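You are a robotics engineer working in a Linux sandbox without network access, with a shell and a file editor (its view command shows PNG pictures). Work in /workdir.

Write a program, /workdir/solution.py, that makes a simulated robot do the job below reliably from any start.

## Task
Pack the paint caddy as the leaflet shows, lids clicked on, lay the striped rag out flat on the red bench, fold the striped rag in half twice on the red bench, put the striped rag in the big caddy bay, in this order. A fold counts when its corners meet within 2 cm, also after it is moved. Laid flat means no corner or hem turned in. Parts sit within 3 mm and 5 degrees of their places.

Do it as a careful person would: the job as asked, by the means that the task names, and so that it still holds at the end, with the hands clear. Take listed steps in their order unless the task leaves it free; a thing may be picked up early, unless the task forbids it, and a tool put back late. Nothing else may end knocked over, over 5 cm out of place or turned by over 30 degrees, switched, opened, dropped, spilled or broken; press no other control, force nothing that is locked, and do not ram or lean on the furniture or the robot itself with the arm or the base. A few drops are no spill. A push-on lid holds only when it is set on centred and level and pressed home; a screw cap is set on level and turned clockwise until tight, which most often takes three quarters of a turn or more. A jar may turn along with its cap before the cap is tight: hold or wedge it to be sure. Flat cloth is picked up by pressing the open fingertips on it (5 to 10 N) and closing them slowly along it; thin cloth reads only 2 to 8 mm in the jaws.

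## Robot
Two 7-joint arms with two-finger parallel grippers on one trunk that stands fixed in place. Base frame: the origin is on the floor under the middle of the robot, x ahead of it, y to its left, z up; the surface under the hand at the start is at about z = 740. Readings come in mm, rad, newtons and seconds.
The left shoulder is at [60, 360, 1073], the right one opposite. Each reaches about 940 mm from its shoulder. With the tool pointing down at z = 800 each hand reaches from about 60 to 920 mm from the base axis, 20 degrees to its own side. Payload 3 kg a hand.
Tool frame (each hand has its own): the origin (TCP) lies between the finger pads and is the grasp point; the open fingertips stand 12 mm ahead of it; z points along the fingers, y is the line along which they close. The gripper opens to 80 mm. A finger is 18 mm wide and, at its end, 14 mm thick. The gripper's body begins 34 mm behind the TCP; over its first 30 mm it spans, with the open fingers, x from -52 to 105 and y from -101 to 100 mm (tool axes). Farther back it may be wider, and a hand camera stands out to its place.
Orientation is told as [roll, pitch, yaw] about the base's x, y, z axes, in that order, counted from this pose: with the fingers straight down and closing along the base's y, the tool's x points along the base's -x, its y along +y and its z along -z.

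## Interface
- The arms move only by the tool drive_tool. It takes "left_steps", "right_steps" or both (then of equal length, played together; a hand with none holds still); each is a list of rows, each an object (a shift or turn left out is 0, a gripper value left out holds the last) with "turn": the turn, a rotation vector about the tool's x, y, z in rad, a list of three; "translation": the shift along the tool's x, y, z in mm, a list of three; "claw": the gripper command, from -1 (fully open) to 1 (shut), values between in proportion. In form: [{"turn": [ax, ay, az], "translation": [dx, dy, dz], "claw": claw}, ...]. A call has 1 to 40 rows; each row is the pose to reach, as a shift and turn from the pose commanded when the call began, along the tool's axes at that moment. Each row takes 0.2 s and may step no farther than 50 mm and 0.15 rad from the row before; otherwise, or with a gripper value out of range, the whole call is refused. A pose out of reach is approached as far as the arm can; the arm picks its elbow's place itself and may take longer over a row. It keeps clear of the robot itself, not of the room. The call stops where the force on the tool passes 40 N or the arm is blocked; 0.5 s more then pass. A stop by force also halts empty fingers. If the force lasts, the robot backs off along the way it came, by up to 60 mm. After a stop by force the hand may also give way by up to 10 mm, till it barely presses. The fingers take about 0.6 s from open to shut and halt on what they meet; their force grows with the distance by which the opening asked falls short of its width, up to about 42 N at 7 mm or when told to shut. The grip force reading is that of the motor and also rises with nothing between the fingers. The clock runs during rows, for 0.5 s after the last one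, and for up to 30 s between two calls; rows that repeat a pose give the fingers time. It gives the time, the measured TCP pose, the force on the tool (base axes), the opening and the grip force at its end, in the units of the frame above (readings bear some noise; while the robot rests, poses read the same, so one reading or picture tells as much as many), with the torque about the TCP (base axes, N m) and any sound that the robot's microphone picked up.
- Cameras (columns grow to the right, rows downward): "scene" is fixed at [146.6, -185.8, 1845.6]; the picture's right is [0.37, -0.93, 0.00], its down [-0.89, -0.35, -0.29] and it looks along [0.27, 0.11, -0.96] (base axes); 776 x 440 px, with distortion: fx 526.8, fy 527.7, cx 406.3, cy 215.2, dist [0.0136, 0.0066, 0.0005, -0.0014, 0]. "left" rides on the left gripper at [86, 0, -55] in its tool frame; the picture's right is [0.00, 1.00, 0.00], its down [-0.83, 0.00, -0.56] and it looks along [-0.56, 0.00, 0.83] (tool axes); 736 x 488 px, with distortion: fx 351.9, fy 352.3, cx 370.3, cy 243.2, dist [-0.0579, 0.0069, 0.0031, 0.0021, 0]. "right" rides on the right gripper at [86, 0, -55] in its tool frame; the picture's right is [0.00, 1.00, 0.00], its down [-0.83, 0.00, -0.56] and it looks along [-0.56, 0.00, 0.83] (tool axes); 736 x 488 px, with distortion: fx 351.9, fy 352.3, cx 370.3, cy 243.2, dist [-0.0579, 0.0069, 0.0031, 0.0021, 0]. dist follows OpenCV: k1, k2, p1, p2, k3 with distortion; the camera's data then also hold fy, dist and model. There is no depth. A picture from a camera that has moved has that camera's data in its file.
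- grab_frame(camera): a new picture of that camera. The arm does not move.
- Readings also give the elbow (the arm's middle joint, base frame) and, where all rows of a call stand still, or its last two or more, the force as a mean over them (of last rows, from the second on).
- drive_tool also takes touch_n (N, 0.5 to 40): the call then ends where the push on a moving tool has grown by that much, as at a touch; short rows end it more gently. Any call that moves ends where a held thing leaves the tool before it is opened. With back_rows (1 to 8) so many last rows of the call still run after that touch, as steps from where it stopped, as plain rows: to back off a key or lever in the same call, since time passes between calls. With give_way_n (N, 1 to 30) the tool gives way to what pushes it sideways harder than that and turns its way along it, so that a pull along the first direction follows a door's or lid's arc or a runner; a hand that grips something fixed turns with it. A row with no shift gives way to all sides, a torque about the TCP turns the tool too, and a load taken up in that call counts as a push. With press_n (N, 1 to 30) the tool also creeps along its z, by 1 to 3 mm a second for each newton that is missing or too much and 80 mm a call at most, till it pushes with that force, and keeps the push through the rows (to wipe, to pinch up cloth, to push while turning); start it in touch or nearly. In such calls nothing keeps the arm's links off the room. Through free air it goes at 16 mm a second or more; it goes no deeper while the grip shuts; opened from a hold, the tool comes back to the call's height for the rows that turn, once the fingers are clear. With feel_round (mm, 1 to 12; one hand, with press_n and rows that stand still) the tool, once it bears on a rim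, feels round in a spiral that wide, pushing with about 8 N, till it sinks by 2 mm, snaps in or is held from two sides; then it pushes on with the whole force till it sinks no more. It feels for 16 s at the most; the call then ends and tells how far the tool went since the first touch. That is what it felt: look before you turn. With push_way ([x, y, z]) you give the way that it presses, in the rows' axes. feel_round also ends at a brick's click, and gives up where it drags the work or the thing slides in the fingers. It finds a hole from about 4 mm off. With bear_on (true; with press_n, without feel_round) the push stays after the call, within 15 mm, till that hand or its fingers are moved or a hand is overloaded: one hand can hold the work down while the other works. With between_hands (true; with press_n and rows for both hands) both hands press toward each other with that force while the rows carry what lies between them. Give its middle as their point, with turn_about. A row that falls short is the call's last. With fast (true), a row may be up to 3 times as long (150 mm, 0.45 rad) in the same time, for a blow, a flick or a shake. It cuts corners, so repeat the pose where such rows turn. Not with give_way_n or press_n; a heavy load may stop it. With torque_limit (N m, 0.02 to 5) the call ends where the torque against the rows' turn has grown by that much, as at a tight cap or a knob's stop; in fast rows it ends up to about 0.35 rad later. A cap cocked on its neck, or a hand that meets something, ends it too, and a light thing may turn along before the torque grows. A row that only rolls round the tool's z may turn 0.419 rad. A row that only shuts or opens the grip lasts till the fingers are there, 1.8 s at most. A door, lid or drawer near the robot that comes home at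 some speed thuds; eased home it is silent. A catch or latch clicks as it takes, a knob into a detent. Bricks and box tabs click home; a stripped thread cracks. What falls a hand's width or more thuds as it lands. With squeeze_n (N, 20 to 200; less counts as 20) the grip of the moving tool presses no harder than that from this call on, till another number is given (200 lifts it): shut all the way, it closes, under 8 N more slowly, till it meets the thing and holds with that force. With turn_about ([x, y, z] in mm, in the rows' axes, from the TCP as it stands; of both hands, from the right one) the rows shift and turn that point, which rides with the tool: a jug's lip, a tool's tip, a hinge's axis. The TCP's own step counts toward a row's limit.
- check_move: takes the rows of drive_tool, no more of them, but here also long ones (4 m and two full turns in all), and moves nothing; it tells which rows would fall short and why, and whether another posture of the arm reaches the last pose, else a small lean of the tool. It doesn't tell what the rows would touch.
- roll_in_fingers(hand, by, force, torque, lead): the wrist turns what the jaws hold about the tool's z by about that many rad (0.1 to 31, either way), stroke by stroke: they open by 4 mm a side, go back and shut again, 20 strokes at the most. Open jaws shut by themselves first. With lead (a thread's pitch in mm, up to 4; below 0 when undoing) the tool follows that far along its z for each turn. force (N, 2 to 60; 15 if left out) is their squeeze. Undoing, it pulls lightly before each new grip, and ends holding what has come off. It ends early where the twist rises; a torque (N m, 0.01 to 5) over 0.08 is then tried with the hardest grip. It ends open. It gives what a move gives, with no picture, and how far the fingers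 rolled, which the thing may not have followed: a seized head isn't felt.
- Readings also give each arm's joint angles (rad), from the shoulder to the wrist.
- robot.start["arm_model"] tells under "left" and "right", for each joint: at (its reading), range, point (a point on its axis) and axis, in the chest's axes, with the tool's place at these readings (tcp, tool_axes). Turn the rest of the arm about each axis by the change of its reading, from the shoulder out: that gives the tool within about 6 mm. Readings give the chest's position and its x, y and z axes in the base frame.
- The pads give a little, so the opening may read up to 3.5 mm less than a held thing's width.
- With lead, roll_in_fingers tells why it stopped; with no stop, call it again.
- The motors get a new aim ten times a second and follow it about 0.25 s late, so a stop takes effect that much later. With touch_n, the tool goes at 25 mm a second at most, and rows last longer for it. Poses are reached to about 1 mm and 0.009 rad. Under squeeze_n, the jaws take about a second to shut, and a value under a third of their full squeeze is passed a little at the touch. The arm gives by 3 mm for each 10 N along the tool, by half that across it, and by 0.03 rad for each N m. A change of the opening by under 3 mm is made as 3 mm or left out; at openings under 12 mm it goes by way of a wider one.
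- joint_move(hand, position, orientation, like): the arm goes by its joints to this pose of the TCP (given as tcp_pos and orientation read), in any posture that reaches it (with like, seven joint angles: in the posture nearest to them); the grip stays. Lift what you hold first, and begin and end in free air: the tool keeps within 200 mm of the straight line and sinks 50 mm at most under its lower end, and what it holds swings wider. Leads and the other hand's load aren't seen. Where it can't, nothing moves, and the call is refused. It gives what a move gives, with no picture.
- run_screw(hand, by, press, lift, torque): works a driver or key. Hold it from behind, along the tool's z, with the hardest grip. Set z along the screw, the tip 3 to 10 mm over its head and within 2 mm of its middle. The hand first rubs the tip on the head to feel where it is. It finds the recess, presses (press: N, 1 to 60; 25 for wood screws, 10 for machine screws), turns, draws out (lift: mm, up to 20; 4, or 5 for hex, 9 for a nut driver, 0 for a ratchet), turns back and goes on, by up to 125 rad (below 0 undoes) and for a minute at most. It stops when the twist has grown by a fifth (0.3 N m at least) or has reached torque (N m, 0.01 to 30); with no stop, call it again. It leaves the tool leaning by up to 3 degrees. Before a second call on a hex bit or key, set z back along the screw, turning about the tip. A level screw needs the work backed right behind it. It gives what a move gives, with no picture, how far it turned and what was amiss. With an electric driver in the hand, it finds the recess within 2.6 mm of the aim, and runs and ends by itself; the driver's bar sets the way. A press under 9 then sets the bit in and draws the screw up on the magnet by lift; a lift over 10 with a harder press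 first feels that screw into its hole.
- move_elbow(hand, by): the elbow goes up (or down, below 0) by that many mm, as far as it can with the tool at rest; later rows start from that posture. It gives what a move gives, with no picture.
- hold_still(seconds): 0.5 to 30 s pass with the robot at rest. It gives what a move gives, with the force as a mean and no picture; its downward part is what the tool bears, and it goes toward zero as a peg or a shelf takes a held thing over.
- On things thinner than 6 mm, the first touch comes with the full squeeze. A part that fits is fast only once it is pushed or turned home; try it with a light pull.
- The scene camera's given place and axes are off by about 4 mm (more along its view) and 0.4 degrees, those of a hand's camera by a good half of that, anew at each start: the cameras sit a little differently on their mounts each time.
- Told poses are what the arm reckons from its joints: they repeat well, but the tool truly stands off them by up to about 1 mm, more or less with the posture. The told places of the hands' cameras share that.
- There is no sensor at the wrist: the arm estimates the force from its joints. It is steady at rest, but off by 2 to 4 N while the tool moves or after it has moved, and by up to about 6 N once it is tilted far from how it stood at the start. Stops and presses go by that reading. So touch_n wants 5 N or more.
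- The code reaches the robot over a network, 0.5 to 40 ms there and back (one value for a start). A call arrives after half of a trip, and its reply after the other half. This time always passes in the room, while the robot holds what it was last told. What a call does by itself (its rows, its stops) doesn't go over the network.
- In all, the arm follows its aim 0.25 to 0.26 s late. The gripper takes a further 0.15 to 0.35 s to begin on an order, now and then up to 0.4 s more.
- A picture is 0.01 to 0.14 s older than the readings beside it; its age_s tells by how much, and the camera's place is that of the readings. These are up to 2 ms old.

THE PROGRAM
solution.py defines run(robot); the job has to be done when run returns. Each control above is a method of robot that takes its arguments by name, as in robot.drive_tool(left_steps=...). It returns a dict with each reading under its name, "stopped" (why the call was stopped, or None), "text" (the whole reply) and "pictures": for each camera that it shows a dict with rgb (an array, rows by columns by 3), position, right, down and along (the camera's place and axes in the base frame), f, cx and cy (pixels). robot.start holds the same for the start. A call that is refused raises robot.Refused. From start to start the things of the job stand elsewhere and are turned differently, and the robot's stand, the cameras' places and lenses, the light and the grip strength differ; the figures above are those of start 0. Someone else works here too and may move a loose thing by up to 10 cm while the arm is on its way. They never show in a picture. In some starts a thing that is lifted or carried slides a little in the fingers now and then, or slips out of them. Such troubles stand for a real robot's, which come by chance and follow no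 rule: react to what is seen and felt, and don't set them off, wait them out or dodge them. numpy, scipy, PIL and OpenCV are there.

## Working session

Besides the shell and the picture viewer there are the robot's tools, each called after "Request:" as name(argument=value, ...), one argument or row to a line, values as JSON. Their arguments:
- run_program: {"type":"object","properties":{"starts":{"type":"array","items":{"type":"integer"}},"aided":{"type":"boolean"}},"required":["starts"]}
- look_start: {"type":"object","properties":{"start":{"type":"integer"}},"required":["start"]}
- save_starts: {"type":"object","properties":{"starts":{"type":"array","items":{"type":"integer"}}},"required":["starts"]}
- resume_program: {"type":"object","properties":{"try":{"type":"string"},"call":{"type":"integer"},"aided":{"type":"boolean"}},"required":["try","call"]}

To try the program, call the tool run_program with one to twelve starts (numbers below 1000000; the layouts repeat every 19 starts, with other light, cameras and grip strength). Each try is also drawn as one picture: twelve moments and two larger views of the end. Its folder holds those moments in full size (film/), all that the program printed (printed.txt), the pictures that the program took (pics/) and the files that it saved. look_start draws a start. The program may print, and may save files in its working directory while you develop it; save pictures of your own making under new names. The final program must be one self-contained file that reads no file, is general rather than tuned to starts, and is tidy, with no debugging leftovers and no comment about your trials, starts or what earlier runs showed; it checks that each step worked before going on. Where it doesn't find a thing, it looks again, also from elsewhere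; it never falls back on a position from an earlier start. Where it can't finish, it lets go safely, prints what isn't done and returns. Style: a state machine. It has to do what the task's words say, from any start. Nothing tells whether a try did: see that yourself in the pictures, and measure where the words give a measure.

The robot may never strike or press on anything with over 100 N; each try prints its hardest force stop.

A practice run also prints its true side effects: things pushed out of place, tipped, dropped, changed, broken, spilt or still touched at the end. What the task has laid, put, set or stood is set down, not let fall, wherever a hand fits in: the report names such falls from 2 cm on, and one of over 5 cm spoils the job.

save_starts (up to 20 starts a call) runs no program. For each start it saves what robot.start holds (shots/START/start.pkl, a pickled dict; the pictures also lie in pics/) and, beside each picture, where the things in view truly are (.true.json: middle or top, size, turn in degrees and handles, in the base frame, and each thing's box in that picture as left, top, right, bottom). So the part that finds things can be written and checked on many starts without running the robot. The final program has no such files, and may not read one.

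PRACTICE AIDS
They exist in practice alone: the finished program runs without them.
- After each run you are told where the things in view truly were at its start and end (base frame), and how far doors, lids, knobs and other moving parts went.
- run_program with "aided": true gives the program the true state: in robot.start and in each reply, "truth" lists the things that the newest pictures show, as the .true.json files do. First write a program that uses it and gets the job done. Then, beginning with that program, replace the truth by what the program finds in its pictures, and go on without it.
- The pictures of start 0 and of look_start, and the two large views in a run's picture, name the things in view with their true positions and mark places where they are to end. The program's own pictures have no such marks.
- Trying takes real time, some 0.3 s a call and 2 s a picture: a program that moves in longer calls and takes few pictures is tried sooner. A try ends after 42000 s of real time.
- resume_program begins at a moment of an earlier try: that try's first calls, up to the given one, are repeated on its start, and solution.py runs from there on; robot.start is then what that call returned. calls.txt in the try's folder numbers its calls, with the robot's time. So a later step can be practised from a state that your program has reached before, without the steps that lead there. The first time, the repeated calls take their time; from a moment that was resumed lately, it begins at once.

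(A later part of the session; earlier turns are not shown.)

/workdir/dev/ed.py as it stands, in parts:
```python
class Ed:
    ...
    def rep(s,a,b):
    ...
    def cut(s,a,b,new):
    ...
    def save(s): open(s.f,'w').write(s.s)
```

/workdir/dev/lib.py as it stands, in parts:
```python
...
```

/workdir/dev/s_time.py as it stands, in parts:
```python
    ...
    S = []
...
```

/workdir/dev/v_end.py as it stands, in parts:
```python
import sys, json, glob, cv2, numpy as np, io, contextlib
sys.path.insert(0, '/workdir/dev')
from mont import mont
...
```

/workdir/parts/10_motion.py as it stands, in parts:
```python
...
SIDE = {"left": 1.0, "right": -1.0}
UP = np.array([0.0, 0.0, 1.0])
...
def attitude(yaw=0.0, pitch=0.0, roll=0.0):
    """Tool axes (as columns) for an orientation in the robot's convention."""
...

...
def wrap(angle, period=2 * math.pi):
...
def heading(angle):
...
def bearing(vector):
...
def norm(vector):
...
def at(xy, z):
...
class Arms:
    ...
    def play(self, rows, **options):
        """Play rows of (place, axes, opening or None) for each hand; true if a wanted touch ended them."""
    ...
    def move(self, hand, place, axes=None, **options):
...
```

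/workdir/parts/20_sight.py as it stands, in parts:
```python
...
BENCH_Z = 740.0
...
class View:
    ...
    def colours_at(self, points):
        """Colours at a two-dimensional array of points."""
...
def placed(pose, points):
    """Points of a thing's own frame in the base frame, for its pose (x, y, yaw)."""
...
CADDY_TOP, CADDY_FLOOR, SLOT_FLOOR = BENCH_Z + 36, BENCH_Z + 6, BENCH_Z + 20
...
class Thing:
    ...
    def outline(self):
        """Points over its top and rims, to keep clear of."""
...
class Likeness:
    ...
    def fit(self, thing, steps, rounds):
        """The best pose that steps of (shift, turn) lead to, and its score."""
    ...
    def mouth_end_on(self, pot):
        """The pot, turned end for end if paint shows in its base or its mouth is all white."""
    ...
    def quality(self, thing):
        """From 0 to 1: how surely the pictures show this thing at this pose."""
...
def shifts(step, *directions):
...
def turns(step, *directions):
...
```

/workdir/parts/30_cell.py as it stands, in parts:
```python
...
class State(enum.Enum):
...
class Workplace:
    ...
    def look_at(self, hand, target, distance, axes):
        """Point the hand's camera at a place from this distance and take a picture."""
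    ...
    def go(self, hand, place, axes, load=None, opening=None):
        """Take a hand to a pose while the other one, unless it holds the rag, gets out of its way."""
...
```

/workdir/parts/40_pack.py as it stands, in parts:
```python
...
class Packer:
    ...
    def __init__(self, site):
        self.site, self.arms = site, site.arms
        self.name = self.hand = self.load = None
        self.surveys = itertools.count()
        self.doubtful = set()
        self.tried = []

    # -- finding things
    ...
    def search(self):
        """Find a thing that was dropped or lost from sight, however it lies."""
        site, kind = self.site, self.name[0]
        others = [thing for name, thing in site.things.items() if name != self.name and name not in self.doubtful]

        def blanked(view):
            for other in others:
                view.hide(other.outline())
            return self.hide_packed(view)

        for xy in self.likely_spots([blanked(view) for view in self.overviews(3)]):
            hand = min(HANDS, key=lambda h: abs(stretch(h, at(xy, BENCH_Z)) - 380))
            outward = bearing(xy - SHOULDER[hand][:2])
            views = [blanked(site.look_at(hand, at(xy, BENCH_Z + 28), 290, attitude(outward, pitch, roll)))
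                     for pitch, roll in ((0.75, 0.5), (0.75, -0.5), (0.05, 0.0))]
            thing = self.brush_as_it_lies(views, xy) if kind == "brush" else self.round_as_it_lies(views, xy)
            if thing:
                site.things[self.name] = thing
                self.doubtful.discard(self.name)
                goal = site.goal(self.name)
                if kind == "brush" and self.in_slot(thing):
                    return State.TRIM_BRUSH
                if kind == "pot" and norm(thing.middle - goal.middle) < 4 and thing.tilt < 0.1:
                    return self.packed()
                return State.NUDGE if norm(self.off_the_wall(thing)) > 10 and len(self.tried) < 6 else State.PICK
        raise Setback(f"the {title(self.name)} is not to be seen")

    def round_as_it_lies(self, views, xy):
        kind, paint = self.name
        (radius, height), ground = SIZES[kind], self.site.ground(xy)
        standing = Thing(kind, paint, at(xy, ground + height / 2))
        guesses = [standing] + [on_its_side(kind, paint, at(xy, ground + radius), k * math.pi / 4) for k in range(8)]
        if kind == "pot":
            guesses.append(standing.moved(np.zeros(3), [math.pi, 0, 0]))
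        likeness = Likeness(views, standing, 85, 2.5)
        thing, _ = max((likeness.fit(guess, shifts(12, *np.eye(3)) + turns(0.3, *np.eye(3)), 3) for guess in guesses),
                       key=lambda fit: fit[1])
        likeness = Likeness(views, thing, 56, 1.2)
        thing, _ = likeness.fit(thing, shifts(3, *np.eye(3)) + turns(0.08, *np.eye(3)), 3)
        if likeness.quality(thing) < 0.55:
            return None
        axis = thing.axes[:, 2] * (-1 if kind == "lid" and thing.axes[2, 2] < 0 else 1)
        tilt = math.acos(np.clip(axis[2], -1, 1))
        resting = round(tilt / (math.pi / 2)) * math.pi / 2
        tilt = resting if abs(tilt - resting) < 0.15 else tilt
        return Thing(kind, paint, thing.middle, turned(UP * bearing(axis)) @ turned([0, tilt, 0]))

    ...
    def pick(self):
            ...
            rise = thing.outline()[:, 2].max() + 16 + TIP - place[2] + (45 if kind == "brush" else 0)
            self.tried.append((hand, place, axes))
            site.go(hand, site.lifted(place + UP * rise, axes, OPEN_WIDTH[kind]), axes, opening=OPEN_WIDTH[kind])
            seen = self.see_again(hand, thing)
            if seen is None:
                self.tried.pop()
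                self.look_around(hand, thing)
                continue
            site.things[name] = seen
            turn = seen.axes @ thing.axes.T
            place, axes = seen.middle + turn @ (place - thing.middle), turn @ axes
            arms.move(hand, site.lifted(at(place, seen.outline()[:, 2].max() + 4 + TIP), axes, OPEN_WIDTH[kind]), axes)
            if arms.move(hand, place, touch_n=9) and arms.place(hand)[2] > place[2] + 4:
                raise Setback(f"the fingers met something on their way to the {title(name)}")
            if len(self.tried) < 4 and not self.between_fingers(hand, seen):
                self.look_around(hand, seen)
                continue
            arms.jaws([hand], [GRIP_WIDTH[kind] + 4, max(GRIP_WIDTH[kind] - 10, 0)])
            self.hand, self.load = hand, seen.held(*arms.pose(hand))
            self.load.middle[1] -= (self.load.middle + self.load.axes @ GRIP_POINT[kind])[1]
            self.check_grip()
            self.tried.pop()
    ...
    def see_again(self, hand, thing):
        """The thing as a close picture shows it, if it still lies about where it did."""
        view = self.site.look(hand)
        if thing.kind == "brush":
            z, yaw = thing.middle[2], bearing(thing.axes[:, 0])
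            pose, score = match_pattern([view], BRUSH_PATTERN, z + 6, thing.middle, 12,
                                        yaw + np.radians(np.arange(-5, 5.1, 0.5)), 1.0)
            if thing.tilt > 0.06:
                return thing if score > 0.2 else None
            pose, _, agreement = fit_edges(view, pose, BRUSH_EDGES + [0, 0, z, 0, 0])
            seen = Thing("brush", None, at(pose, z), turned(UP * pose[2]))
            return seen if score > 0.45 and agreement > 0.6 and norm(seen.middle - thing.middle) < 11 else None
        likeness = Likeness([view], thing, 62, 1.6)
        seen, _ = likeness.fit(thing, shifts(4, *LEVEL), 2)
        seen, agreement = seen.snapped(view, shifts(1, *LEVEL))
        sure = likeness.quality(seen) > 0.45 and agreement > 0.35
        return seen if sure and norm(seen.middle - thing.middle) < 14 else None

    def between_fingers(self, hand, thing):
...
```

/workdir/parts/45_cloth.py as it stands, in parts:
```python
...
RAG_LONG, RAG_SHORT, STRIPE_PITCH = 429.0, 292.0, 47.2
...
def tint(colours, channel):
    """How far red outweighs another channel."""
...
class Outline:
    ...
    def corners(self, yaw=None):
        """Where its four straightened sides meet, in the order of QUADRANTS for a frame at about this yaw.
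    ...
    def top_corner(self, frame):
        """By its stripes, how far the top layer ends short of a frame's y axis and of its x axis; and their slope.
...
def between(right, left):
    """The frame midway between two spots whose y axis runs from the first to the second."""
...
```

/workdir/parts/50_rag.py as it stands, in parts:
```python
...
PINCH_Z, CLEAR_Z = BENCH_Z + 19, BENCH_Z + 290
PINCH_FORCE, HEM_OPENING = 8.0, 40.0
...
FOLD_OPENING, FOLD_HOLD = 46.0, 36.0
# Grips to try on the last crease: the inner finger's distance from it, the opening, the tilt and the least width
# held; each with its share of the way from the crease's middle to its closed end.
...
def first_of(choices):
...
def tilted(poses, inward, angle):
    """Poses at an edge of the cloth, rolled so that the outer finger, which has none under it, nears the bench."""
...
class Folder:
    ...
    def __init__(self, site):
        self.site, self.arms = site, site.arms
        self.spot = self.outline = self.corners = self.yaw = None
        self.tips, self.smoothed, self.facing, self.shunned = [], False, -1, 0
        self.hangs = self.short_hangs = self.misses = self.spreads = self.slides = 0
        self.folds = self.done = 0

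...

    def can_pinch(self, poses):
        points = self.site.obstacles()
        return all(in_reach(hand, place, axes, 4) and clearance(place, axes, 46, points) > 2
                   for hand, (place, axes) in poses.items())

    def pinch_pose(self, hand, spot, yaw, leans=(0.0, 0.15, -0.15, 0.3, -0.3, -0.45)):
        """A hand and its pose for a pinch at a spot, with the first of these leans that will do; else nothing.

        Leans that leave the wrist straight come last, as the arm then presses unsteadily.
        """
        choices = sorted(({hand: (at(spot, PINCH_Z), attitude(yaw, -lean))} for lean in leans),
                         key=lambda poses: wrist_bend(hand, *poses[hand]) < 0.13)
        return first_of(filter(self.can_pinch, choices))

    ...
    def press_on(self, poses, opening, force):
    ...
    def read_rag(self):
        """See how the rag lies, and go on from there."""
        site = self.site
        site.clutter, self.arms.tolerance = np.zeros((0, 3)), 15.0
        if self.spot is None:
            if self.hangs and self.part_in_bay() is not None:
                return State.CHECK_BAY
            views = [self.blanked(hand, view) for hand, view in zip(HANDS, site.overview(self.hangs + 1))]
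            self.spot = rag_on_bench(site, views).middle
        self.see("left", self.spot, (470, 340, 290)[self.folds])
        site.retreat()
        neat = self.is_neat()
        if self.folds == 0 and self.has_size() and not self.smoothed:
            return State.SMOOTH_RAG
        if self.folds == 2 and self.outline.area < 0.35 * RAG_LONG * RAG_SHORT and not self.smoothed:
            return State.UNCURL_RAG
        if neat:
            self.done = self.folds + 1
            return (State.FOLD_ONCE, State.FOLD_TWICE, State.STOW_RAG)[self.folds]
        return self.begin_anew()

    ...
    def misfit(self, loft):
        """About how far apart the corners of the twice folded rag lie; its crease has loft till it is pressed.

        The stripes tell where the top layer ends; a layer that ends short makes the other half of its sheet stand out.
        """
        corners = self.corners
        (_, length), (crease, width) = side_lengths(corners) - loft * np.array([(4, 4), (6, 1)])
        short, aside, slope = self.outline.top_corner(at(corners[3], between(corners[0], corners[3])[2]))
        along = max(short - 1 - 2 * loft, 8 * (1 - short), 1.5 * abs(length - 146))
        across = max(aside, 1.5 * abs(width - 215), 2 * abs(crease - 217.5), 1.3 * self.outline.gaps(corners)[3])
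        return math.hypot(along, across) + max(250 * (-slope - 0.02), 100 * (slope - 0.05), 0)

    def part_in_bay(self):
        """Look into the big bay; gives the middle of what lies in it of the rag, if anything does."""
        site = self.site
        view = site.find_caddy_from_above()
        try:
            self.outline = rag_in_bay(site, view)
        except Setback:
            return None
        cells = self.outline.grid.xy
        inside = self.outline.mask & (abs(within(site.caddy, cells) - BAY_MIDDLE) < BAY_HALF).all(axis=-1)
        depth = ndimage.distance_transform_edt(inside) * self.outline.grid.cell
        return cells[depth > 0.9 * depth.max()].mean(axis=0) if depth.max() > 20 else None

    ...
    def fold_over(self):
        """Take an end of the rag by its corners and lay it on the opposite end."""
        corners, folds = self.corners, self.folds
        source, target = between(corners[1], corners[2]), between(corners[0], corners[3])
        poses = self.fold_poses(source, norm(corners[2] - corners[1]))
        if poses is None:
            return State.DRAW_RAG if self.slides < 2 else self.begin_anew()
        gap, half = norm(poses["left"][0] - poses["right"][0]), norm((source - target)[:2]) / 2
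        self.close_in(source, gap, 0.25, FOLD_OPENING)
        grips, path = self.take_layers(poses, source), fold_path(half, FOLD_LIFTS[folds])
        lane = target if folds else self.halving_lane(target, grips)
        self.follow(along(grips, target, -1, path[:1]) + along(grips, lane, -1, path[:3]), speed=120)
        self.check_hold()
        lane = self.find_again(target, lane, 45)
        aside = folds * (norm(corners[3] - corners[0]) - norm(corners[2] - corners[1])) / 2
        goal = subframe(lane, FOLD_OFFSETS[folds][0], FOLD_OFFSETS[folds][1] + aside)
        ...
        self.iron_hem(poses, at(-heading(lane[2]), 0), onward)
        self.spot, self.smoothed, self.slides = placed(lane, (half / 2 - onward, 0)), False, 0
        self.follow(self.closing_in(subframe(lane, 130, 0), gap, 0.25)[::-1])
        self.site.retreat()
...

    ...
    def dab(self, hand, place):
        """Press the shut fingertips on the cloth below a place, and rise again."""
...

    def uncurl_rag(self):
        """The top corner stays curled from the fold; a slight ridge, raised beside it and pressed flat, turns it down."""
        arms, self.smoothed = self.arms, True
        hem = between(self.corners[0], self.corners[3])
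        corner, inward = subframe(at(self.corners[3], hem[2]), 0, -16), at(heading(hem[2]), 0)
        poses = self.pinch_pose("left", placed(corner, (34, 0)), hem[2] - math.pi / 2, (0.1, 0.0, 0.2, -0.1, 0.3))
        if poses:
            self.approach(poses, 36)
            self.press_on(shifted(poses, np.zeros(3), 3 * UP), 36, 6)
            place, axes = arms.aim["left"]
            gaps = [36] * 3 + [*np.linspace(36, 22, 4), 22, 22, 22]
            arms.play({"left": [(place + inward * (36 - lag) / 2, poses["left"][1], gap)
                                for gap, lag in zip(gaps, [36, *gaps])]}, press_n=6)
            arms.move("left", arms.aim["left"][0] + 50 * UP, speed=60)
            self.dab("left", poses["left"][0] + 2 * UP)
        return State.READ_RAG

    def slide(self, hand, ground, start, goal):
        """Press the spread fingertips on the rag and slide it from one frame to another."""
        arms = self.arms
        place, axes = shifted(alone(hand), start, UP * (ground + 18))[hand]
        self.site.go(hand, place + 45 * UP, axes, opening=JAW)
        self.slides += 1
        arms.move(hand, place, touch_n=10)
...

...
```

```bash
cd /workdir; cat dev/build.sh dev/e6.py dev/x7.py dev/v062.py; cat dev/ed.py; cat dev/s_end.py; python dev/s_end.py 065
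```

```text
#!/bin/bash
cd /workdir; cat parts/*.py dev/spy.py "$@" dev/tail.py > solution.py; python3 -c "import ast;ast.parse(open('/workdir/solution.py').read())" && wc -l solution.py

# ---- dev hooks
_TAB = np.array([[531.0, 46.0], [640.0, 79.0], [627.0, 158.0], [654.0, 35.0], [681.0, 46.0], [681.0, 96.0], [631.0, 196.0], [688.0, 162.0], [731.0, 196.0], [631.0, 46.0], [581.0, 96.0], [581.0, 46.0], [616.0, -42.0], [669.0, 177.0], [631.0, 46.0], [731.0, 196.0], [699.0, 20.0], [679.0, 84.0], [632.0, 85.0]])
_ch = Folder.check_hold
def _check_hold(self):
    for h in self.site.busy: self.site.robot.grab_frame(camera=h)
    _ch(self)
Folder.check_hold = _check_hold
def _true(f, tag, frame=None):
    t = f.site.robot.truth.get('striped rag')
    if t:
        c = np.array(t['own_corners'], float)
        if frame is not None: c = within(frame, c)
        d = c[:, None] - c
        print('TRUE', tag, c.round().astype(int).tolist(), 'xy', round(np.linalg.norm(d[..., :2], axis=2).max()), '3d', round(np.linalg.norm(d, axis=2).max()), t['lies_open'], t['top_z'])
_ne = Folder.is_neat
def _is_neat(self, loft=1):
    r = _ne(self, loft); o = self.outline
    print('QUAD', self.folds, r, side_lengths(self.corners).round().tolist(), o.gaps(self.corners).round().tolist(), round(o.area / side_lengths(self.corners).mean(axis=1).prod(), 3), o.bluntness(self.corners).round().tolist(), round(self.misfit(loft), 1) if self.folds == 2 and self.has_size() else '')
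    if r or self.folds: _true(self, self.folds)
    return r
Folder.is_neat = _is_neat
_rs = run_states
CAP = 5200
def run_states(robot, steps, state):
    def wrap_(k, f):
        def g():
            print('==', k.name, getattr(f.__self__, 'name', ''), round(_tm.time() - robot.t0))
            if _tm.time() - robot.t0 > CAP and k.name not in ('READ_RAG', 'CHECK_BAY', 'STOW_RAG', 'UNCURL_RAG', 'TURN_RAG', 'FOLD_TWICE', 'CENTRE_RAG', 'DRAW_RAG', 'SMOOTH_RAG'): raise RuntimeError('cap')
            return f()
        return g
    if State.READ_RAG in steps: variant(robot)
    else: robot.layout = int(np.linalg.norm(_TAB - robot.truth['striped rag']['centre'][:2], axis=1).argmin()) if 'striped rag' in robot.truth else 0
    return _rs(robot, {k: wrap_(k, f) for k, f in steps.items()}, state)
def variant(robot): pass

def T(site, tag, frame=None, cam='scene'):
    if cam: site.robot.grab_frame(camera=cam)
    t = site.robot.truth['striped rag']; c = np.array(t['own_corners'], float)
    if frame is not None: c = within(frame, c)
    print('RAG', tag, (c - (0, 0, 740)).round().astype(int).tolist(), t['lies_open'], t['top_z'] - 740, 'w', [site.arms.width(h) for h in HANDS], '#', site.robot.n)
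    return c
_fa = Folder.find_again
def _find_again(self, frame, guess, reach):
    l = _fa(self, frame, guess, reach); self.last = l
    print('RAG refound', ((l - guess) * (1, 1, 57.3)).round(1).tolist()); T(self.site, 'mid', l, None)
    return l
Folder.find_again = _find_again
_lh = Folder.let_hem_go
def _lgo(self, way):
    fr = getattr(self, 'last', None)
    T(self.site, 'over', fr, None)
    if fr is not None: print('RAG hands', [(within(fr, self.arms.place(h)) - (0, 0, 740)).round().tolist() for h in HANDS])
    _lh(self, way)
    T(self.site, 'gone', fr, 'left'); self.site.robot.grab_frame(camera='right')
Folder.let_hem_go = _lgo
_sh = Folder.iron_hem
def _stroke(self, *a):
    _sh(self, *a); T(self.site, 'stroked', subframe(self.last, -a[-1], 0) if len(a) == 3 else None, 'left'); self.last = None
Folder.iron_hem = _stroke
_pt = Folder.pull_taut
def _pull(self, slack):
    fr = between(self.arms.aim['right'][0], self.arms.aim['left'][0]); T(self.site, f"lifted {norm(self.arms.aim['right'][0] - self.arms.aim['left'][0]) / 2:.0f}", fr, 'left')
    r = _pt(self, slack); T(self.site, f'taut {r:.0f}', fr, 'left'); self.site.robot.grab_frame(camera='right')
    return r
Folder.pull_taut = _pull
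def go_on(f, state, n):
    steps = dict(FOLD_ONCE=f.fold_over, FOLD_TWICE=f.fold_over)
    for _ in range(n):
        print('==', state.name, round(_tm.time() - f.site.robot.t0), '#', f.site.robot.n)
        if state in (State.DONE, State.HANG_RAG): break
        state = (steps.get(state.name) or getattr(f, state.name.lower()))()
_lb = Folder.left_behind
def _left(self, source):
    r = _lb(self, source); T(self.site, f'behind {r}', source, 'right')
    return r
Folder.left_behind = _left
_pi = Folder.pinch
def _pinch(self, poses, opening, anchor=(0, 0), check=True):
    _pi(self, poses, opening, anchor, check)
    if not check:
        for h in HANDS: self.site.robot.grab_frame(camera=h)
Folder.pinch = _pinch

CAP = 5400
_un = Folder.uncurl_rag
def _uncurl(self):
    fr = between(self.corners[0], self.corners[3])
    T(self.site, 'curled', fr, None); r = _un(self); T(self.site, 'uncurled', fr, 'left')
    return r
Folder.uncurl_rag = _uncurl
def bayframe(site): return subframe(site.caddy, 0, 0, -math.pi / 2)
_dab = Folder.dab
def _dab2(self, hand, place):
    if hand == 'right': T(self.site, 'laid', bayframe(self.site), 'right')
    _dab(self, hand, place)
Folder.dab = _dab2
_tc = Folder.take_crease
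def _take(self, frame, length):
    r = _tc(self, frame, length); T(self.site, f'taken {r[0]:.0f}/{r[1]:.0f}', bayframe(self.site), 'right')
    return r
Folder.take_crease = _take
_st = Folder.stow_rag
def _stow(self):
    site = self.site
    T(site, 'staged', bayframe(site), None)
    return _st(self)
Folder.stow_rag = _stow
_cb = Folder.check_bay
def _bay(self):
    r = _cb(self)
    if r is State.DONE:
        site = self.site
        T(site, 'bay', bayframe(site), None)
        c = np.array(site.robot.truth['striped rag']['own_corners'], float)[:, :2].mean(axis=0)
        for yaw, pitch, roll, d in [(0.0, 0.6, 0, 200), (0.8, -0.1, 0, 200)]:
            site.look_at('right', at(c, 750), d, attitude(yaw, pitch, roll)); print('CLOSE bay', site.robot.n)
        if _tm.time() - site.robot.t0 < CAP - 1000:
            print('RAG again'); self.folds = 0
            return _cb(self)
    return r
Folder.check_bay = _bay
class Ed:
    def __init__(s,f): s.f='/workdir/'+f; s.s=open(s.f).read()
    def rep(s,a,b):
        assert s.s.count(a)==1,(s.s.count(a),a)
        s.s=s.s.replace(a,b); return s
    def cut(s,a,b,new):
        i=s.s.index(a); j=s.s.index(b,i) if b else len(s.s); s.s=s.s[:i]+new+s.s[j:]; return s
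    def save(s): open(s.f,'w').write(s.s)
import numpy as np
C = {256: [[611,-211,761],[617,-215,747],[618,-214,749],[608,-208,755]],
257: [[568,-162,747],[567,-170,771],[570,-158,755],[570,-160,749]],
258: [[567,-211,752],[565,-206,755],[571,-209,756],[564,-212,750]],
259: [[623,-263,764],[616,-261,747],[620,-258,748],[623,-256,755]],
260: [[668,-65,747],[662,-63,766],[666,-54,754],[668,-65,753]],
261: [[623,-220,753],[618,-207,748],[615,-203,748],[616,-204,750]],
262: [[719,-71,764],[717,-72,749],[722,-70,752],[713,-64,757]],
263: [[662,-256,750],[670,-253,748],[671,-264,753],[667,-259,748]],
265: [[567,-152,750],[564,-166,749],[566,-161,747],[566,-170,753]],
266: [[512,-217,766],[507,-214,750],[519,-215,752],[516,-207,757]],
267: [[566,-161,750],[567,-157,757],[568,-158,758],[563,-163,747]]}
for k, c in C.items():
    c = np.array(c, float); d = c[:, None] - c
    print(k, 'xy', np.linalg.norm(d[..., :2], axis=2).max().round(1), '3d', np.linalg.norm(d, axis=2).max().round(1), 'top', c[:,2].max()-746)
256 xy 11.7 3d 15.7 top 15.0
257 xy 12.4 3d 25.3 top 25.0
258 xy 7.6 3d 9.7 top 10.0
259 xy 8.6 3d 18.5 top 18.0
260 xy 11.2 3d 20.0 top 20.0
261 xy 18.8 3d 19.4 top 7.0
262 xy 10.8 3d 15.2 top 18.0
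263 xy 12.0 3d 12.4 top 7.0
265 xy 18.0 3d 18.3 top 7.0
266 xy 12.0 3d 17.0 top 20.0
267 xy 7.2 3d 13.1 top 12.0
```

```bash
cd /workdir; cat dev/t_pot.py; python dev/s_time.py 065; ls runs | tail -14; ls data | tail -5; cat dev/spy.py
```

```text
import json, glob, cv2, numpy as np, math
exec(''.join(open(f).read() for f in sorted(glob.glob('/workdir/parts/*.py'))))
D = '/workdir/runs/065_start264/pics/'
gains = white_balance(cv2.imread(D + '003_right.png')[..., ::-1])
def V(n):
    p = json.load(open(D + f'{n}_right.json')); p['rgb'] = cv2.imread(D + f'{n}_right.png')[..., ::-1]
    return View(p, 80, np.zeros(6), gains)
class S:
    def ground(s, xy): return 740.
pk = Packer.__new__(Packer); pk.site = S(); pk.name = ('pot', 'orange')
def score(lk, t):
    seen = np.concatenate([seen[t.render(eye, rays) == GLOSSY] for eye, rays, seen in lk.samples]); return len(seen), int((seen == lk.paint).sum()), int((seen == WHITE).sum())
def show(tag, lk, t):
    o = t.moved(np.zeros(3), math.pi * t.axes[:, 1])
    print(tag, t.middle.round(), t.axes[:, 2].round(2), score(lk, t), score(lk, o), 'flip' if lk.mouth_end_on(t) is not t else 'keep', round(lk.quality(t), 2), round(lk.quality(o), 2), lk.score(t), lk.score(o))
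vs = [V(n) for n in (129, 131, 133)]
xy = vs[0].onto([[736 - (921 - 736) * 2, 488 - (362 - 244) * 2]], 766)[0][:2]
t = pk.round_as_it_lies(vs, xy); show('search', Likeness(vs, t, 56, 1.2), t)
lk = Likeness([V(136)], t, 62, 1.6); s, _ = lk.fit(t, shifts(4, *LEVEL), 2); show(136, lk, s)
v = V(161); xy = v.onto([[736 - (1281 - 1104) * 2, 488 - (818 - 732) * 2]], 802)[0]
t = Thing('pot', 'orange', at(xy, 771)); lk = Likeness([v], t, 62, 1.6); s, _ = lk.fit(t, shifts(4, *LEVEL), 2); show(161, lk, s)
for d in [(15, 0), (-15, 0), (0, 18), (0, -18), (25, 20), (-25, -20), (-20, 25), (20, -25)]:
    t = pk.round_as_it_lies(vs, np.array([518., -81]) + d)
    if t: show(d, Likeness(vs, t, 56, 1.2), t)
    else: print(d, None)
256 604 hsPm12utB
257 2084 hsPPPPm12ut hsPm12u hsPmPm1 hhhhhsPm1 hhhhhsPm12utB
258 682 hsPm12utB
259 631 hsPm12utBcB
260 1601 hshs!hsPmPmPm1 hsPm12u hh!hshsPm12utB
261 1540 hh!hsPPm12u hsPPm12u hhsPmPm12utBcB
262 6551 h!hh!h!hsPPm12d2u hhshsP!Pm12d2u hsPm12u hhsPPm12utBcB hshshsPm12utB hh!h!hhhhshsP!PmPm12d2utB hhshsPm1 hhhhhh!hhhhhhhsPmP!PPhsPmPPm12u hsPPPPhshsPmPm12d2u hhsPP!PPhsPPPmPm12d2utB
263 4101 h!hhsPPmPm12u hsPPmPm12utB hhhhsPm12ut hsPmPm12u hsPPPm12u hsPPPm12u hsPPmPm12u hsPm12u hsPm12u hsP!Pm12utBcB
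265 8111 h!h!hhsP!Pm12utB hsPPmPm12u hsPPPm12u hhhhhhhs!PPmPm12utB hhhhshshhsPmPm12u hsPmPmPmPmh!PmPmPm1 h!hhsP!PmPm!hs!PPm!hsPmPmPm12u hsPPm12u hsPPhsP!mPm12utBcB h!hhhhhhhsPPPmPhsPmPm12utB h!hhhhhsPmPmPm12utBcB hsPmPm12utBcB
266 2419 h!hhs!P!hh!hhshhsPm12utBcB h!hhhsPPPm12u hsPm1 hsPPm12d2d2hsPm!12utB
267 1021 hsPPm12u hhhsPm12utB
SPREAD_RAG 135 5087 37.7
HANG_RAG 156 4978 31.9
READ_RAG 508 4590 9.0
FOLD_ONCE 53 2447 46.2
SMOOTH_RAG 86 2421 28.2
SPAN_RAG 73 1978 27.1
FOLD_TWICE 54 1903 35.2
STOW_RAG 44 943 21.4
UNCURL_RAG 46 821 17.8
CHECK_BAY 18 287 15.9
TURN_RAG 23 253 11.0
RECOVER 34 175 5.1
CENTRE_RAG 8 75 9.4
DRAW_RAG 7 64 9.1
9 ('HANG_RAG', 'the rag is not in the left hand')
8 ('SPREAD_RAG', 'a hand fell short of its aim')
5 ('HANG_RAG', 'the move was stopped (stopped in  (left hand): the held thing left the tool; the comma')
4 ('HANG_RAG', 'the move was stopped (stopped in  (left hand): the force on the tool passed its limit ')
2 ('READ_RAG', 'the move was stopped (stopped in  (left hand): the force on the tool passed its limit ')
1 ('SPAN_RAG', 'the move was stopped (stopped in  (right hand): the held thing left the tool; the comm')
1 ('SPAN_RAG', 'a hand fell short of its aim')
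1 ('READ_RAG', 'the rag is not in the right hand')
1 ('SPAN_RAG', 'the move was stopped (stopped in  (left hand): the held thing left the tool; the comma')
1 ('SPREAD_RAG', "the rag's edge does not come taut")
1 ('SMOOTH_RAG', 'the move was stopped (stopped in  (left hand): the force on the tool passed its limit ')
063_start255
064_start229
065_start256
065_start257
065_start258
065_start259
065_start260
065_start261
065_start262
065_start263
065_start264
065_start265
065_start266
065_start267
f2_all.pkl
hems.pkl
hems2.pkl
hems3.pkl
pre.pkl

import pickle as _pk, time as _tm
class Spy:
    def __init__(s, robot):
        s._r = robot; s.start = robot.start; s.Refused = robot.Refused; s.n = 0; s.log = []; s.truth = {}; s.t0=_tm.time()
        s._note(robot.start)
    def _note(s, r):
        for t in r.get('truth') or []: s.truth[t['name']] = t
    def __getattr__(s, name):
        def call(**kw):
            t = _tm.time()
            try: r = getattr(s._r, name)(**kw)
            except s.Refused as e:
                print('  REFUSED', name, e); raise
            s.n += 1; s._note(r)
            d = {k: v for k, v in r.items() if k != 'pictures'}
            d['call'] = name; d['kw'] = kw; d['n'] = s.n
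            d['cams'] = {c: {k: v for k, v in p.items() if k != 'rgb'} for c, p in (r.get('pictures') or {}).items()}
            with open('log.pkl', 'ab') as f: _pk.dump(d, f)
            if name in ('drive_tool', 'joint_move', 'hold_still', 'move_elbow'):
                hs = [h for h in ('left', 'right') if h + '_steps' in kw or kw.get('hand') == h] or ['left', 'right']
                known = ('time', 'left_', 'right_', 'chest', 'left joints', 'right joints')
                extra = [l for l in r['text'].split('\n') if not l.startswith(known)]
                o = {k: v for k, v in kw.items() if not k.endswith('_steps')}
                print(f"  #{s.n} t={r['time']} r={_tm.time()-t:.1f}", *[f"{h[0].upper()}{len(kw.get(h+'_steps',[]))} {r[h+'_tcp_pos']} o{r[h+'_orientation']} F{r[h+'_contact_force']} w{r[h+'_gripper_width']}" for h in hs], o or '', extra or '')
            elif name == 'grab_frame': print(f"  #{s.n} pic {kw['camera']}")
            else: print(f"  #{s.n} {name} {r['text'][:200]}")
            return r
        return call
```

```bash
cd /workdir; cat > /tmp/p66.py <<'EOF'
import sys; sys.path.insert(0, '/workdir/dev')
from ed import Ed
e = Ed('parts/40_pack.py')
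e.rep("""        self.doubtful = set()
        self.tried = []
""", """        self.doubtful, self.fallen = set(), set()
        self.tried = []
""")
e.rep("""                self.doubtful.discard(self.name)
                goal = site.goal(self.name)
""", """                self.doubtful.discard(self.name)
                if thing.tilt > 0.7:
                    self.fallen.add(self.name)
                goal = site.goal(self.name)
""")
e.rep("""        thing, _ = likeness.fit(thing, shifts(3, *np.eye(3)) + turns(0.08, *np.eye(3)), 3)
        if likeness.quality(thing) < 0.55:
""", """        steps = shifts(3, *np.eye(3)) + turns(0.08, *np.eye(3))
        thing, _ = likeness.fit(thing, steps, 3)
        if kind == "pot":
            thing, _ = likeness.fit(likeness.mouth_end_on(thing), steps, 3)
        if likeness.quality(thing) < 0.55:
""")
e.rep("""            site.things[name] = seen
            turn = seen.axes @ thing.axes.T
""", """            site.things[name] = seen
            if seen.axes[:, 2] @ thing.axes[:, 2] < 0:
                self.tried.pop()
                continue
            turn = seen.axes @ thing.axes.T
""")
e.rep("""        sure = likeness.quality(seen) > 0.45 and agreement > 0.35
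        return seen if sure and norm(seen.middle - thing.middle) < 14 else None
""", """        if likeness.quality(seen) < 0.45 or agreement < 0.35 or norm(seen.middle - thing.middle) > 14:
            return None
        return likeness.mouth_end_on(seen) if thing.kind == "pot" and thing.name in self.fallen else seen
""")
e.save()

e = Ed('parts/50_rag.py')
e.rep("""# Grips to try on the last crease""", """# Pinches that take the curl out of the top corner: their slant to the hem's normal, where the outer finger stands
# from the corner (across the hem and along it), and how far the fingers close.
UNCURLS = [(0.0, (11, -15), 20), (-0.78, (11, -11), 16), (0.0, (14, -18), 14), (-1.57, (14, -12), 16)]
CURLED = 14.5
# Grips to try on the last crease""")
e.rep("self.hangs = self.short_hangs = self.misses = self.spreads = self.slides = 0", "self.hangs = self.short_hangs = self.misses = self.spreads = self.slides = self.uncurls = 0")
e.rep("""    def can_pinch(self, poses):
""", """    def can_pinch(self, poses):
""")
e.rep("""        choices = sorted(({hand: (at(spot, PINCH_Z), attitude(yaw, -lean))} for lean in leans),
""", """        place = at(spot, PINCH_Z + (CADDY_FLOOR - BENCH_Z) * (self.site.ground(spot) == CADDY_FLOOR))
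        choices = sorted(({hand: (place, attitude(yaw, -lean))} for lean in leans),
""")
e.rep("""        if self.folds == 2 and self.outline.area < 0.35 * RAG_LONG * RAG_SHORT and not self.smoothed:
""", """        if self.folds == 2 and self.outline.area < 0.35 * RAG_LONG * RAG_SHORT and not self.uncurls:
""")
e.rep("""        short, aside, slope = self.outline.top_corner(at(corners[3], between(corners[0], corners[3])[2]))
""", """        short, aside, slope = self.outline.top_corner(self.loose_corner())
""")
e.rep("""    def part_in_bay(self):
""", """    def loose_corner(self):
        \"\"\"The frame at the loose corner of the twice folded rag; its y axis runs along the hems and off the rag.\"\"\"
        return at(self.corners[3], between(self.corners[0], self.corners[3])[2])

    def corner_height(self, hand):
        \"\"\"How high the loose corner stands: in a low view along the hems, it hides what lies beyond it.\"\"\"
        frame, ground = self.loose_corner(), self.site.ground(self.outline.middle)
        aside = min(self.outline.top_corner(frame)[1], 15)
        view = self.site.look_at(hand, at(placed(frame, (10, -90)), ground), 165, attitude(frame[2] + math.pi / 2, -0.25))
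        upright = placed(frame, [[(x, -aside, ground + z) for x in range(-10, 40)] for z in np.arange(0, 40, 0.5)])
        warmth = tint(view.colours_at(upright), 2)
        blobs, _ = ndimage.label(ndimage.binary_opening(warmth < 0.65 * np.median(warmth[-12:]), np.ones((2, 2))))
        return 0.5 * np.isin(blobs, blobs[0][blobs[0] > 0]).any(axis=1).sum()

    def part_in_bay(self):
""")
e.rep("""        self.spot, self.smoothed, self.slides = placed(lane, (half / 2 - onward, 0)), False, 0
""", """        self.spot, self.slides, self.uncurls = placed(lane, (half / 2 - onward, 0)), 0, 0
""")
e.cut("    def uncurl_rag(self):", "    def slide(self", '''    def uncurl_rag(self):
        """The top corner stays curled from the fold; a slight ridge, raised beside it and pressed flat, turns it down."""
        arms, frame = self.arms, self.loose_corner()
        stowed = self.site.ground(self.outline.middle) == CADDY_FLOOR
        hand = "right" if stowed else "left"
        slant, foot, closed = UNCURLS[self.uncurls % len(UNCURLS)]
        self.uncurls += 1
        short, aside, _ = self.outline.top_corner(frame)
        foot, inward = placed(frame, np.clip((short, -aside), (0, -12), (14, 0)) + foot), heading(frame[2] + slant)
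        poses = first_of(self.pinch_pose(hand, foot + 18 * inward, bearing(inward) + turn, (0.1, 0.0, 0.2, -0.1, 0.3))
                         for turn in sorted((-math.pi / 2, math.pi / 2), key=lambda t: abs(wrap(bearing(inward) + t + 0.3 * SIDE[hand]))))
        if poses:
            place, axes = tilted(poses, inward, 0.01)[hand]
            self.site.go(hand, place + 70 * UP, axes, opening=36)
            self.press_on({hand: (place + 3 * UP, axes)}, 36, PINCH_FORCE)
            gaps = [36] * 3 + [*np.linspace(36, closed, 5), closed, closed, closed]
            arms.play({hand: [(arms.aim[hand][0] + at(inward, 0) * (36 - lag) / 2, axes, gap)
                              for gap, lag in zip(gaps, [36, *gaps])]}, press_n=PINCH_FORCE)
            arms.move(hand, arms.aim[hand][0] + 50 * UP, speed=60)
            self.dab(hand, place + 2 * UP + at(inward, 0) * (18 - closed) / 2)
        return State.CHECK_BAY if stowed else State.READ_RAG

''')
e.save()
EOF
python /tmp/p66.py; grep -n "smoothed" parts/50_rag.py; cat dev/tail.py; grep -n "^RAG\|^TRUE" data/*/printed.txt 2>/dev/null | grep -i "curled" | head -60
```

```text
110:        self.tips, self.smoothed, self.facing, self.shunned = [], False, -1, 0
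320:        if self.folds == 0 and self.has_size() and not self.smoothed:
494:        self.smoothed, self.slides = False, 0
511:        arms, self.smoothed = self.arms, True

_run = run
def run(robot):
    spy = Spy(robot)
    try: _run(spy)
    except Exception:
        import traceback; print('CRASH', ' | '.join(l.strip()[:110] for l in traceback.format_exc().splitlines() if l.strip(' ~^'))[-700:])
    print('real', round(_tm.time() - spy.t0)); print(' ' * 3000)
data/041_start133/printed.txt:1046:RAG curled [[6, 101, 1], [24, 116, 12], [13, 98, 19], [5, 93, 2]] 0.27 23.0 w [80.1, 0.0] # 866
data/041_start133/printed.txt:1058:RAG uncurled [[6, 101, 1], [24, 116, 2], [8, 101, 14], [6, 95, 2]] 0.27 22.0 w [0.0, 0.0] # 877
data/041_start135/printed.txt:828:RAG curled [[14, 107, 18], [16, 104, 3], [15, 109, 6], [1, 101, 12]] 0.26 21.0 w [80.1, 0.0] # 674
data/041_start135/printed.txt:840:RAG uncurled [[14, 106, 6], [16, 104, 3], [16, 110, 5], [1, 101, 10]] 0.26 21.0 w [0.0, 0.0] # 685
data/041_start135/printed.txt:1141:RAG curled [[10, 102, 9], [8, 98, 2], [6, 101, 3], [4, 111, 1]] 0.26 20.0 w [79.5, 0.0] # 916
data/041_start135/printed.txt:1153:RAG uncurled [[11, 103, 8], [10, 98, 1], [7, 100, 3], [3, 110, 1]] 0.26 20.0 w [0.0, 0.0] # 927
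data/041_start137/printed.txt:728:RAG curled [[-2, 98, 2], [-3, 105, 3], [6, 104, 15], [0, 102, 2]] 0.26 22.0 w [79.9, 0.0] # 601
data/041_start137/printed.txt:740:RAG uncurled [[1, 99, 2], [0, 105, 3], [10, 106, 6], [3, 102, 1]] 0.26 22.0 w [0.0, 0.0] # 612
data/041_start137/printed.txt:1162:RAG curled [[1, 103, 4], [4, 105, 3], [-2, 103, 1], [188, -21, 2]] 0.28 24.0 w [79.9, 0.0] # 952
data/041_start137/printed.txt:1174:RAG uncurled [[1, 103, 4], [3, 105, 3], [0, 104, 1], [188, -22, 2]] 0.28 23.0 w [0.0, 0.0] # 963
data/041_start139/printed.txt:645:RAG curled [[12, 102, 3], [4, 105, 2], [14, 109, 9], [16, 99, 1]] 0.27 20.0 w [79.5, 0.0] # 525
data/041_start139/printed.txt:657:RAG uncurled [[14, 103, 2], [5, 107, 2], [19, 110, 5], [17, 99, 1]] 0.27 21.0 w [0.0, 0.0] # 536
data/041_start139/printed.txt:1134:RAG curled [[34, 114, 1], [3, 110, 1], [47, 109, 5], [18, 86, 3]] 0.27 26.0 w [79.9, 0.0] # 915
data/041_start139/printed.txt:1146:RAG uncurled [[31, 112, 1], [1, 111, 1], [53, 103, 5], [16, 86, 3]] 0.27 26.0 w [0.0, 0.0] # 926
data/041_start139/printed.txt:1457:RAG curled [[19, 102, 5], [15, 84, 5], [20, 112, 10], [6, 98, 6]] 0.27 21.0 w [79.9, 0.0] # 1179
data/041_start139/printed.txt:1469:RAG uncurled [[19, 103, 4], [16, 86, 4], [20, 112, 7], [6, 98, 5]] 0.27 23.0 w [0.0, 0.0] # 1190
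data/041_start140/printed.txt:584:RAG curled [[4, 111, 8], [7, 92, 3], [8, 107, 1], [22, 113, 5]] 0.27 23.0 w [80.0, 0.0] # 477
data/041_start140/printed.txt:596:RAG uncurled [[6, 112, 6], [7, 92, 3], [8, 107, 1], [23, 114, 4]] 0.27 22.0 w [0.0, 0.0] # 488
data/041_start140/printed.txt:1038:RAG curled [[9, 107, 15], [25, 92, 3], [7, 105, 1], [192, -33, 12]] 0.28 28.0 w [79.5, 0.0] # 844
data/041_start140/printed.txt:1050:RAG uncurled [[10, 108, 7], [26, 93, 3], [9, 104, 1], [193, -33, 12]] 0.28 28.0 w [0.0, 0.0] # 855
data/041_start140/printed.txt:1348:RAG curled [[14, 103, 4], [14, 111, 10], [1, 80, 3], [13, 100, 4]] 0.27 21.0 w [80.0, 0.0] # 1097
data/041_start140/printed.txt:1360:RAG uncurled [[15, 102, 5], [17, 109, 1], [-3, 76, 8], [14, 99, 5]] 0.27 21.0 w [0.0, 0.0] # 1108
data/041_start141/printed.txt:519:RAG curled [[11, 110, 13], [3, 106, 3], [0, 101, 8], [2, 110, 7]] 0.26 19.0 w [80.0, 0.0] # 424
data/041_start141/printed.txt:531:RAG uncurled [[15, 111, 5], [5, 106, 2], [1, 102, 7], [3, 110, 5]] 0.26 19.0 w [0.0, 0.0] # 435
data/041_start143/printed.txt:924:RAG curled [[10, 110, 16], [7, 100, 5], [7, 103, 8], [4, 115, 12]] 0.26 20.0 w [80.1, 0.0] # 768
data/041_start143/printed.txt:936:RAG uncurled [[14, 112, 12], [8, 101, 4], [8, 103, 6], [5, 114, 10]] 0.26 20.0 w [0.0, 0.0] # 779
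data/041_start145/printed.txt:507:RAG curled [[9, 111, 15], [4, 104, 1], [2, 101, 2], [3, 107, 14]] 0.26 18.0 w [80.2, 0.0] # 415
data/041_start145/printed.txt:519:RAG uncurled [[11, 111, 12], [5, 104, 1], [3, 100, 2], [3, 106, 13]] 0.26 17.0 w [0.0, 0.0] # 426
data/041_start145/printed.txt:1305:RAG curled [[54, 98, 27], [4, 103, 4], [-2, 102, 12], [13, 108, 19]] 0.27 27.0 w [80.2, 0.0] # 1050
data/041_start145/printed.txt:1317:RAG uncurled [[59, 96, 20], [6, 102, 3], [-1, 102, 10], [20, 101, 15]] 0.27 20.0 w [0.0, 0.0] # 1061
data/041_start146/printed.txt:514:RAG curled [[31, 107, 4], [8, 103, 13], [32, 97, 25], [29, 103, 2]] 0.28 25.0 w [79.8, 0.0] # 418
data/041_start146/printed.txt:526:RAG uncurled [[32, 110, 3], [5, 106, 11], [27, 103, 19], [30, 108, 1]] 0.28 21.0 w [0.0, 0.0] # 429
data/041_start146/printed.txt:824:RAG curled [[9, 101, 3], [3, 100, 16], [31, 105, 13], [3, 99, 3]] 0.26 20.0 w [80.2, 0.0] # 656
data/041_start146/printed.txt:836:RAG uncurled [[8, 101, 4], [2, 99, 14], [28, 107, 11], [3, 98, 3]] 0.26 20.0 w [0.0, 0.0] # 667
data/041_start148/printed.txt:559:RAG curled [[10, 101, 1], [10, 108, 14], [7, 107, 8], [10, 101, 6]] 0.26 21.0 w [80.0, 0.0] # 459
data/041_start148/printed.txt:571:RAG uncurled [[12, 101, 1], [13, 105, 11], [7, 108, 6], [11, 100, 4]] 0.26 21.0 w [0.0, 0.0] # 470
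data/041_start148/printed.txt:963:RAG curled [[-4, 104, 1], [6, 111, 16], [-4, 109, 7], [-7, 92, 10]] 0.27 20.0 w [79.6, 0.0] # 777
data/041_start148/printed.txt:975:RAG uncurled [[-2, 104, 1], [8, 113, 13], [-2, 110, 9], [-5, 92, 9]] 0.27 20.0 w [0.0, 0.0] # 788
data/041_start148/printed.txt:1551:RAG curled [[3, 110, 3], [0, 99, 5], [4, 103, 3], [16, 102, 23]] 0.26 23.0 w [79.6, 0.0] # 1257
data/041_start148/printed.txt:1563:RAG uncurled [[3, 110, 4], [0, 98, 6], [4, 102, 3], [21, 102, 18]] 0.26 20.0 w [0.0, 0.0] # 1268
data/041_start150/printed.txt:1357:RAG curled [[-1, 104, 5], [5, 104, 3], [6, 108, 1], [4, 105, 8]] 0.26 18.0 w [79.5, 0.0] # 1124
data/041_start150/printed.txt:1369:RAG uncurled [[0, 103, 5], [8, 105, 2], [10, 108, 1], [7, 105, 8]] 0.26 18.0 w [0.0, 0.0] # 1135
data/041_start151/printed.txt:625:RAG curled [[5, 91, 7], [1, 107, 5], [13, 110, 10], [9, 101, 3]] 0.27 21.0 w [80.0, 0.0] # 507
data/041_start151/printed.txt:637:RAG uncurled [[4, 91, 6], [2, 106, 5], [14, 111, 4], [10, 101, 3]] 0.27 21.0 w [0.0, 0.0] # 518
data/041_start151/printed.txt:988:RAG curled [[6, 102, 6], [18, 98, 7], [8, 110, 6], [-2, 94, 10]] 0.25 25.0 w [79.6, 0.0] # 790
data/041_start151/printed.txt:1000:RAG uncurled [[9, 101, 4], [22, 98, 5], [11, 110, 4], [1, 94, 8]] 0.25 25.0 w [0.0, 0.0] # 801
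data/042_start153/printed.txt:1487:RAG curled [[12, 96, 19], [36, 119, 6], [34, 121, 8], [10, 96, 16]] 0.27 24.0 w [80.0, 0.0] # 1237
data/042_start153/printed.txt:1499:RAG uncurled [[8, 101, 5], [36, 120, 6], [34, 121, 8], [8, 94, 15]] 0.27 23.0 w [0.0, 0.0] # 1248
data/042_start155/printed.txt:1170:RAG curled [[17, 108, 1], [5, 114, 6], [17, 106, 23], [11, 91, 4]] 0.27 23.0 w [79.8, 0.0] # 983
data/042_start155/printed.txt:1182:RAG uncurled [[15, 108, 1], [3, 112, 6], [18, 106, 23], [10, 91, 3]] 0.27 24.0 w [0.0, 0.0] # 994
data/042_start155/printed.txt:1556:RAG curled [[32, 107, 7], [15, 88, 6], [22, 109, 2], [10, 102, 12]] 0.27 33.0 w [80.1, 0.0] # 1287
data/042_start155/printed.txt:1568:RAG uncurled [[31, 107, 8], [13, 88, 5], [20, 109, 1], [6, 103, 10]] 0.27 33.0 w [0.0, 0.0] # 1298
data/042_start156/printed.txt:703:RAG curled [[2, 106, 1], [12, 111, 2], [16, 113, 1], [8, 103, 14]] 0.27 21.0 w [80.0, 0.0] # 580
data/042_start156/printed.txt:715:RAG uncurled [[3, 108, 1], [14, 111, 2], [17, 113, 1], [11, 104, 10]] 0.27 20.0 w [0.0, 0.0] # 591
data/042_start157/printed.txt:470:RAG curled [[9, 109, 1], [7, 97, 6], [3, 104, 3], [1, 101, 2]] 0.26 21.0 w [80.0, 0.0] # 381
data/042_start157/printed.txt:482:RAG uncurled [[11, 110, 1], [8, 98, 6], [8, 103, 4], [4, 102, 2]] 0.26 21.0 w [0.0, 0.0] # 392
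data/042_start157/printed.txt:1333:RAG curled [[9, 104, 1], [9, 99, 13], [0, 103, 4], [6, 107, 2]] 0.26 20.0 w [79.6, 0.0] # 1092
data/042_start157/printed.txt:1345:RAG uncurled [[11, 104, 1], [9, 99, 13], [2, 105, 5], [9, 107, 2]] 0.26 20.0 w [0.0, 0.0] # 1103
data/042_start158/printed.txt:1071:RAG curled [[4, 105, 11], [22, 107, 2], [17, 103, 1], [21, 103, 7]] 0.26 22.0 w [79.6, 0.0] # 895
data/042_start158/printed.txt:1083:RAG uncurled [[4, 106, 6], [27, 107, 2], [17, 106, 1], [21, 105, 6]] 0.27 22.0 w [0.0, 0.0] # 906
```

```bash
cd /workdir; grep -A8 -n "CHECK_CADDY" runs/065_start2*/printed.txt | grep -E "READ_RAG" | awk -F: '!s[$1]++' | awk '!s[substr($1,1,20)]++'; cat dev/mksite.py | head -60; cat dev/s_unc.py
```

```text
runs/065_start256/printed.txt-40-  262 s: READ_RAG
runs/065_start257/printed.txt-42-  301 s: READ_RAG
runs/065_start258/printed.txt-58-  354 s: READ_RAG
runs/065_start259/printed.txt-45-  291 s: READ_RAG
runs/065_start260/printed.txt-44-  291 s: READ_RAG
runs/065_start261/printed.txt-52-  354 s: READ_RAG
runs/065_start262/printed.txt-56-  348 s: READ_RAG
runs/065_start263/printed.txt-38-  251 s: READ_RAG
runs/065_start265/printed.txt-42-  272 s: READ_RAG
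runs/065_start266/printed.txt-64-  334 s: READ_RAG
runs/065_start267/printed.txt-42-  265 s: READ_RAG
from lib import *
def mksite(d):
    f=d+'/site.pkl'
    S=states(d)
    site=fake_site(S[0][1]); site.packed=set(PARTS)
    if not os.path.exists(f):
        R=[l for s,l in S if s==S[0][0]]
        site.find_furniture([V(l) for l in R[:-6]])
        cal=lambda ls,c:max((calibrate([V(l) for l in ls],c,dp) for dp in (-8,0,8)),key=lambda r:r[2])
        fit={h:cal([l for l in R[-6:] if l['kw']['camera']==h],site.caddy) for h in HANDS}
        t=tr(next(l for s,l in S if s.startswith('READ_RAG')),'paint caddy'); c=np.array([*t.get('centre',t.get('top'))[:2],fit['right'][1][2]])
        pickle.dump(dict(bench=site.bench,leaflet=site.leaflet,caddy=c,mounts={h:fit[h][0] for h in HANDS}),open(f,'wb'))
    site.__dict__.update(pickle.load(open(f,'rb')))
    return site,S
def outline_of(site,l):
    site.arms.reading=l; c=l['kw']['camera']; v=V(l,site.mounts)
    return rag_on_bench(site,[Folder(site).blanked(c,v)]),v
def code(d):
    s,_=mksite(d); a=lambda v:f'np.array({np.round(v,5).tolist()})'
    return f"""
def dev_site(robot):
    robot.start = robot.hold_still(seconds=0.5); site = Workplace(robot); site.packed = set(PARTS)
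    site.bench, site.caddy, site.leaflet = {a(s.bench)}, {a(s.caddy)}, {a(s.leaflet)}
    site.mounts = dict(right={a(s.mounts['right'])}, left={a(s.mounts['left'])})
    site.gains = dict(right={a(gains_of(d+'/pics','right'))}, left={a(gains_of(d+'/pics','left'))})
    return site
"""
if __name__=='__main__':
    if len(sys.argv)==2: open('/workdir/dev/site.py.txt','w').write(code(sys.argv[1]))
    else:
        for d in sys.argv[1:]: mksite(d)
import glob, re, ast, numpy as np
rows = []
for d in sorted(glob.glob('/workdir/data/0[456]*_start*')):
    L = [l for l in open(d + '/printed.txt') if l.startswith(('RAG ', '== '))]
    for i, l in enumerate(L):
        if l.startswith('RAG curled'):
            get = lambda l: np.array(ast.literal_eval(re.search(r'\[\[.*?\]\]', l).group()))
            a = get(l); nxt = next((m for m in L[i + 1:i + 3] if m.startswith('RAG uncurled')), None)
            if not nxt: continue
            b = get(nxt); k = a[:, 2].argmax()
            if np.ptp(a[:, :2], axis=0).max() > 35: continue
            later = []
            for m in L[i + 2:]:
                if m.startswith(('== HANG', '== SPREAD')): break
                if m.startswith(('RAG staged', 'RAG laid', 'RAG bay')): later.append(m.split()[1][:2] + str(get(m)[k, 2]))
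            o = np.argsort(-a[:, 2])
            rows.append((a[k, 2], f"{d[-12:]} top {a[k].tolist()} -> {b[k].tolist()}  2nd {a[o[1]].tolist()} -> {b[o[1]].tolist()} {' '.join(later)}"))
for _, r in sorted(rows): print(r)
```

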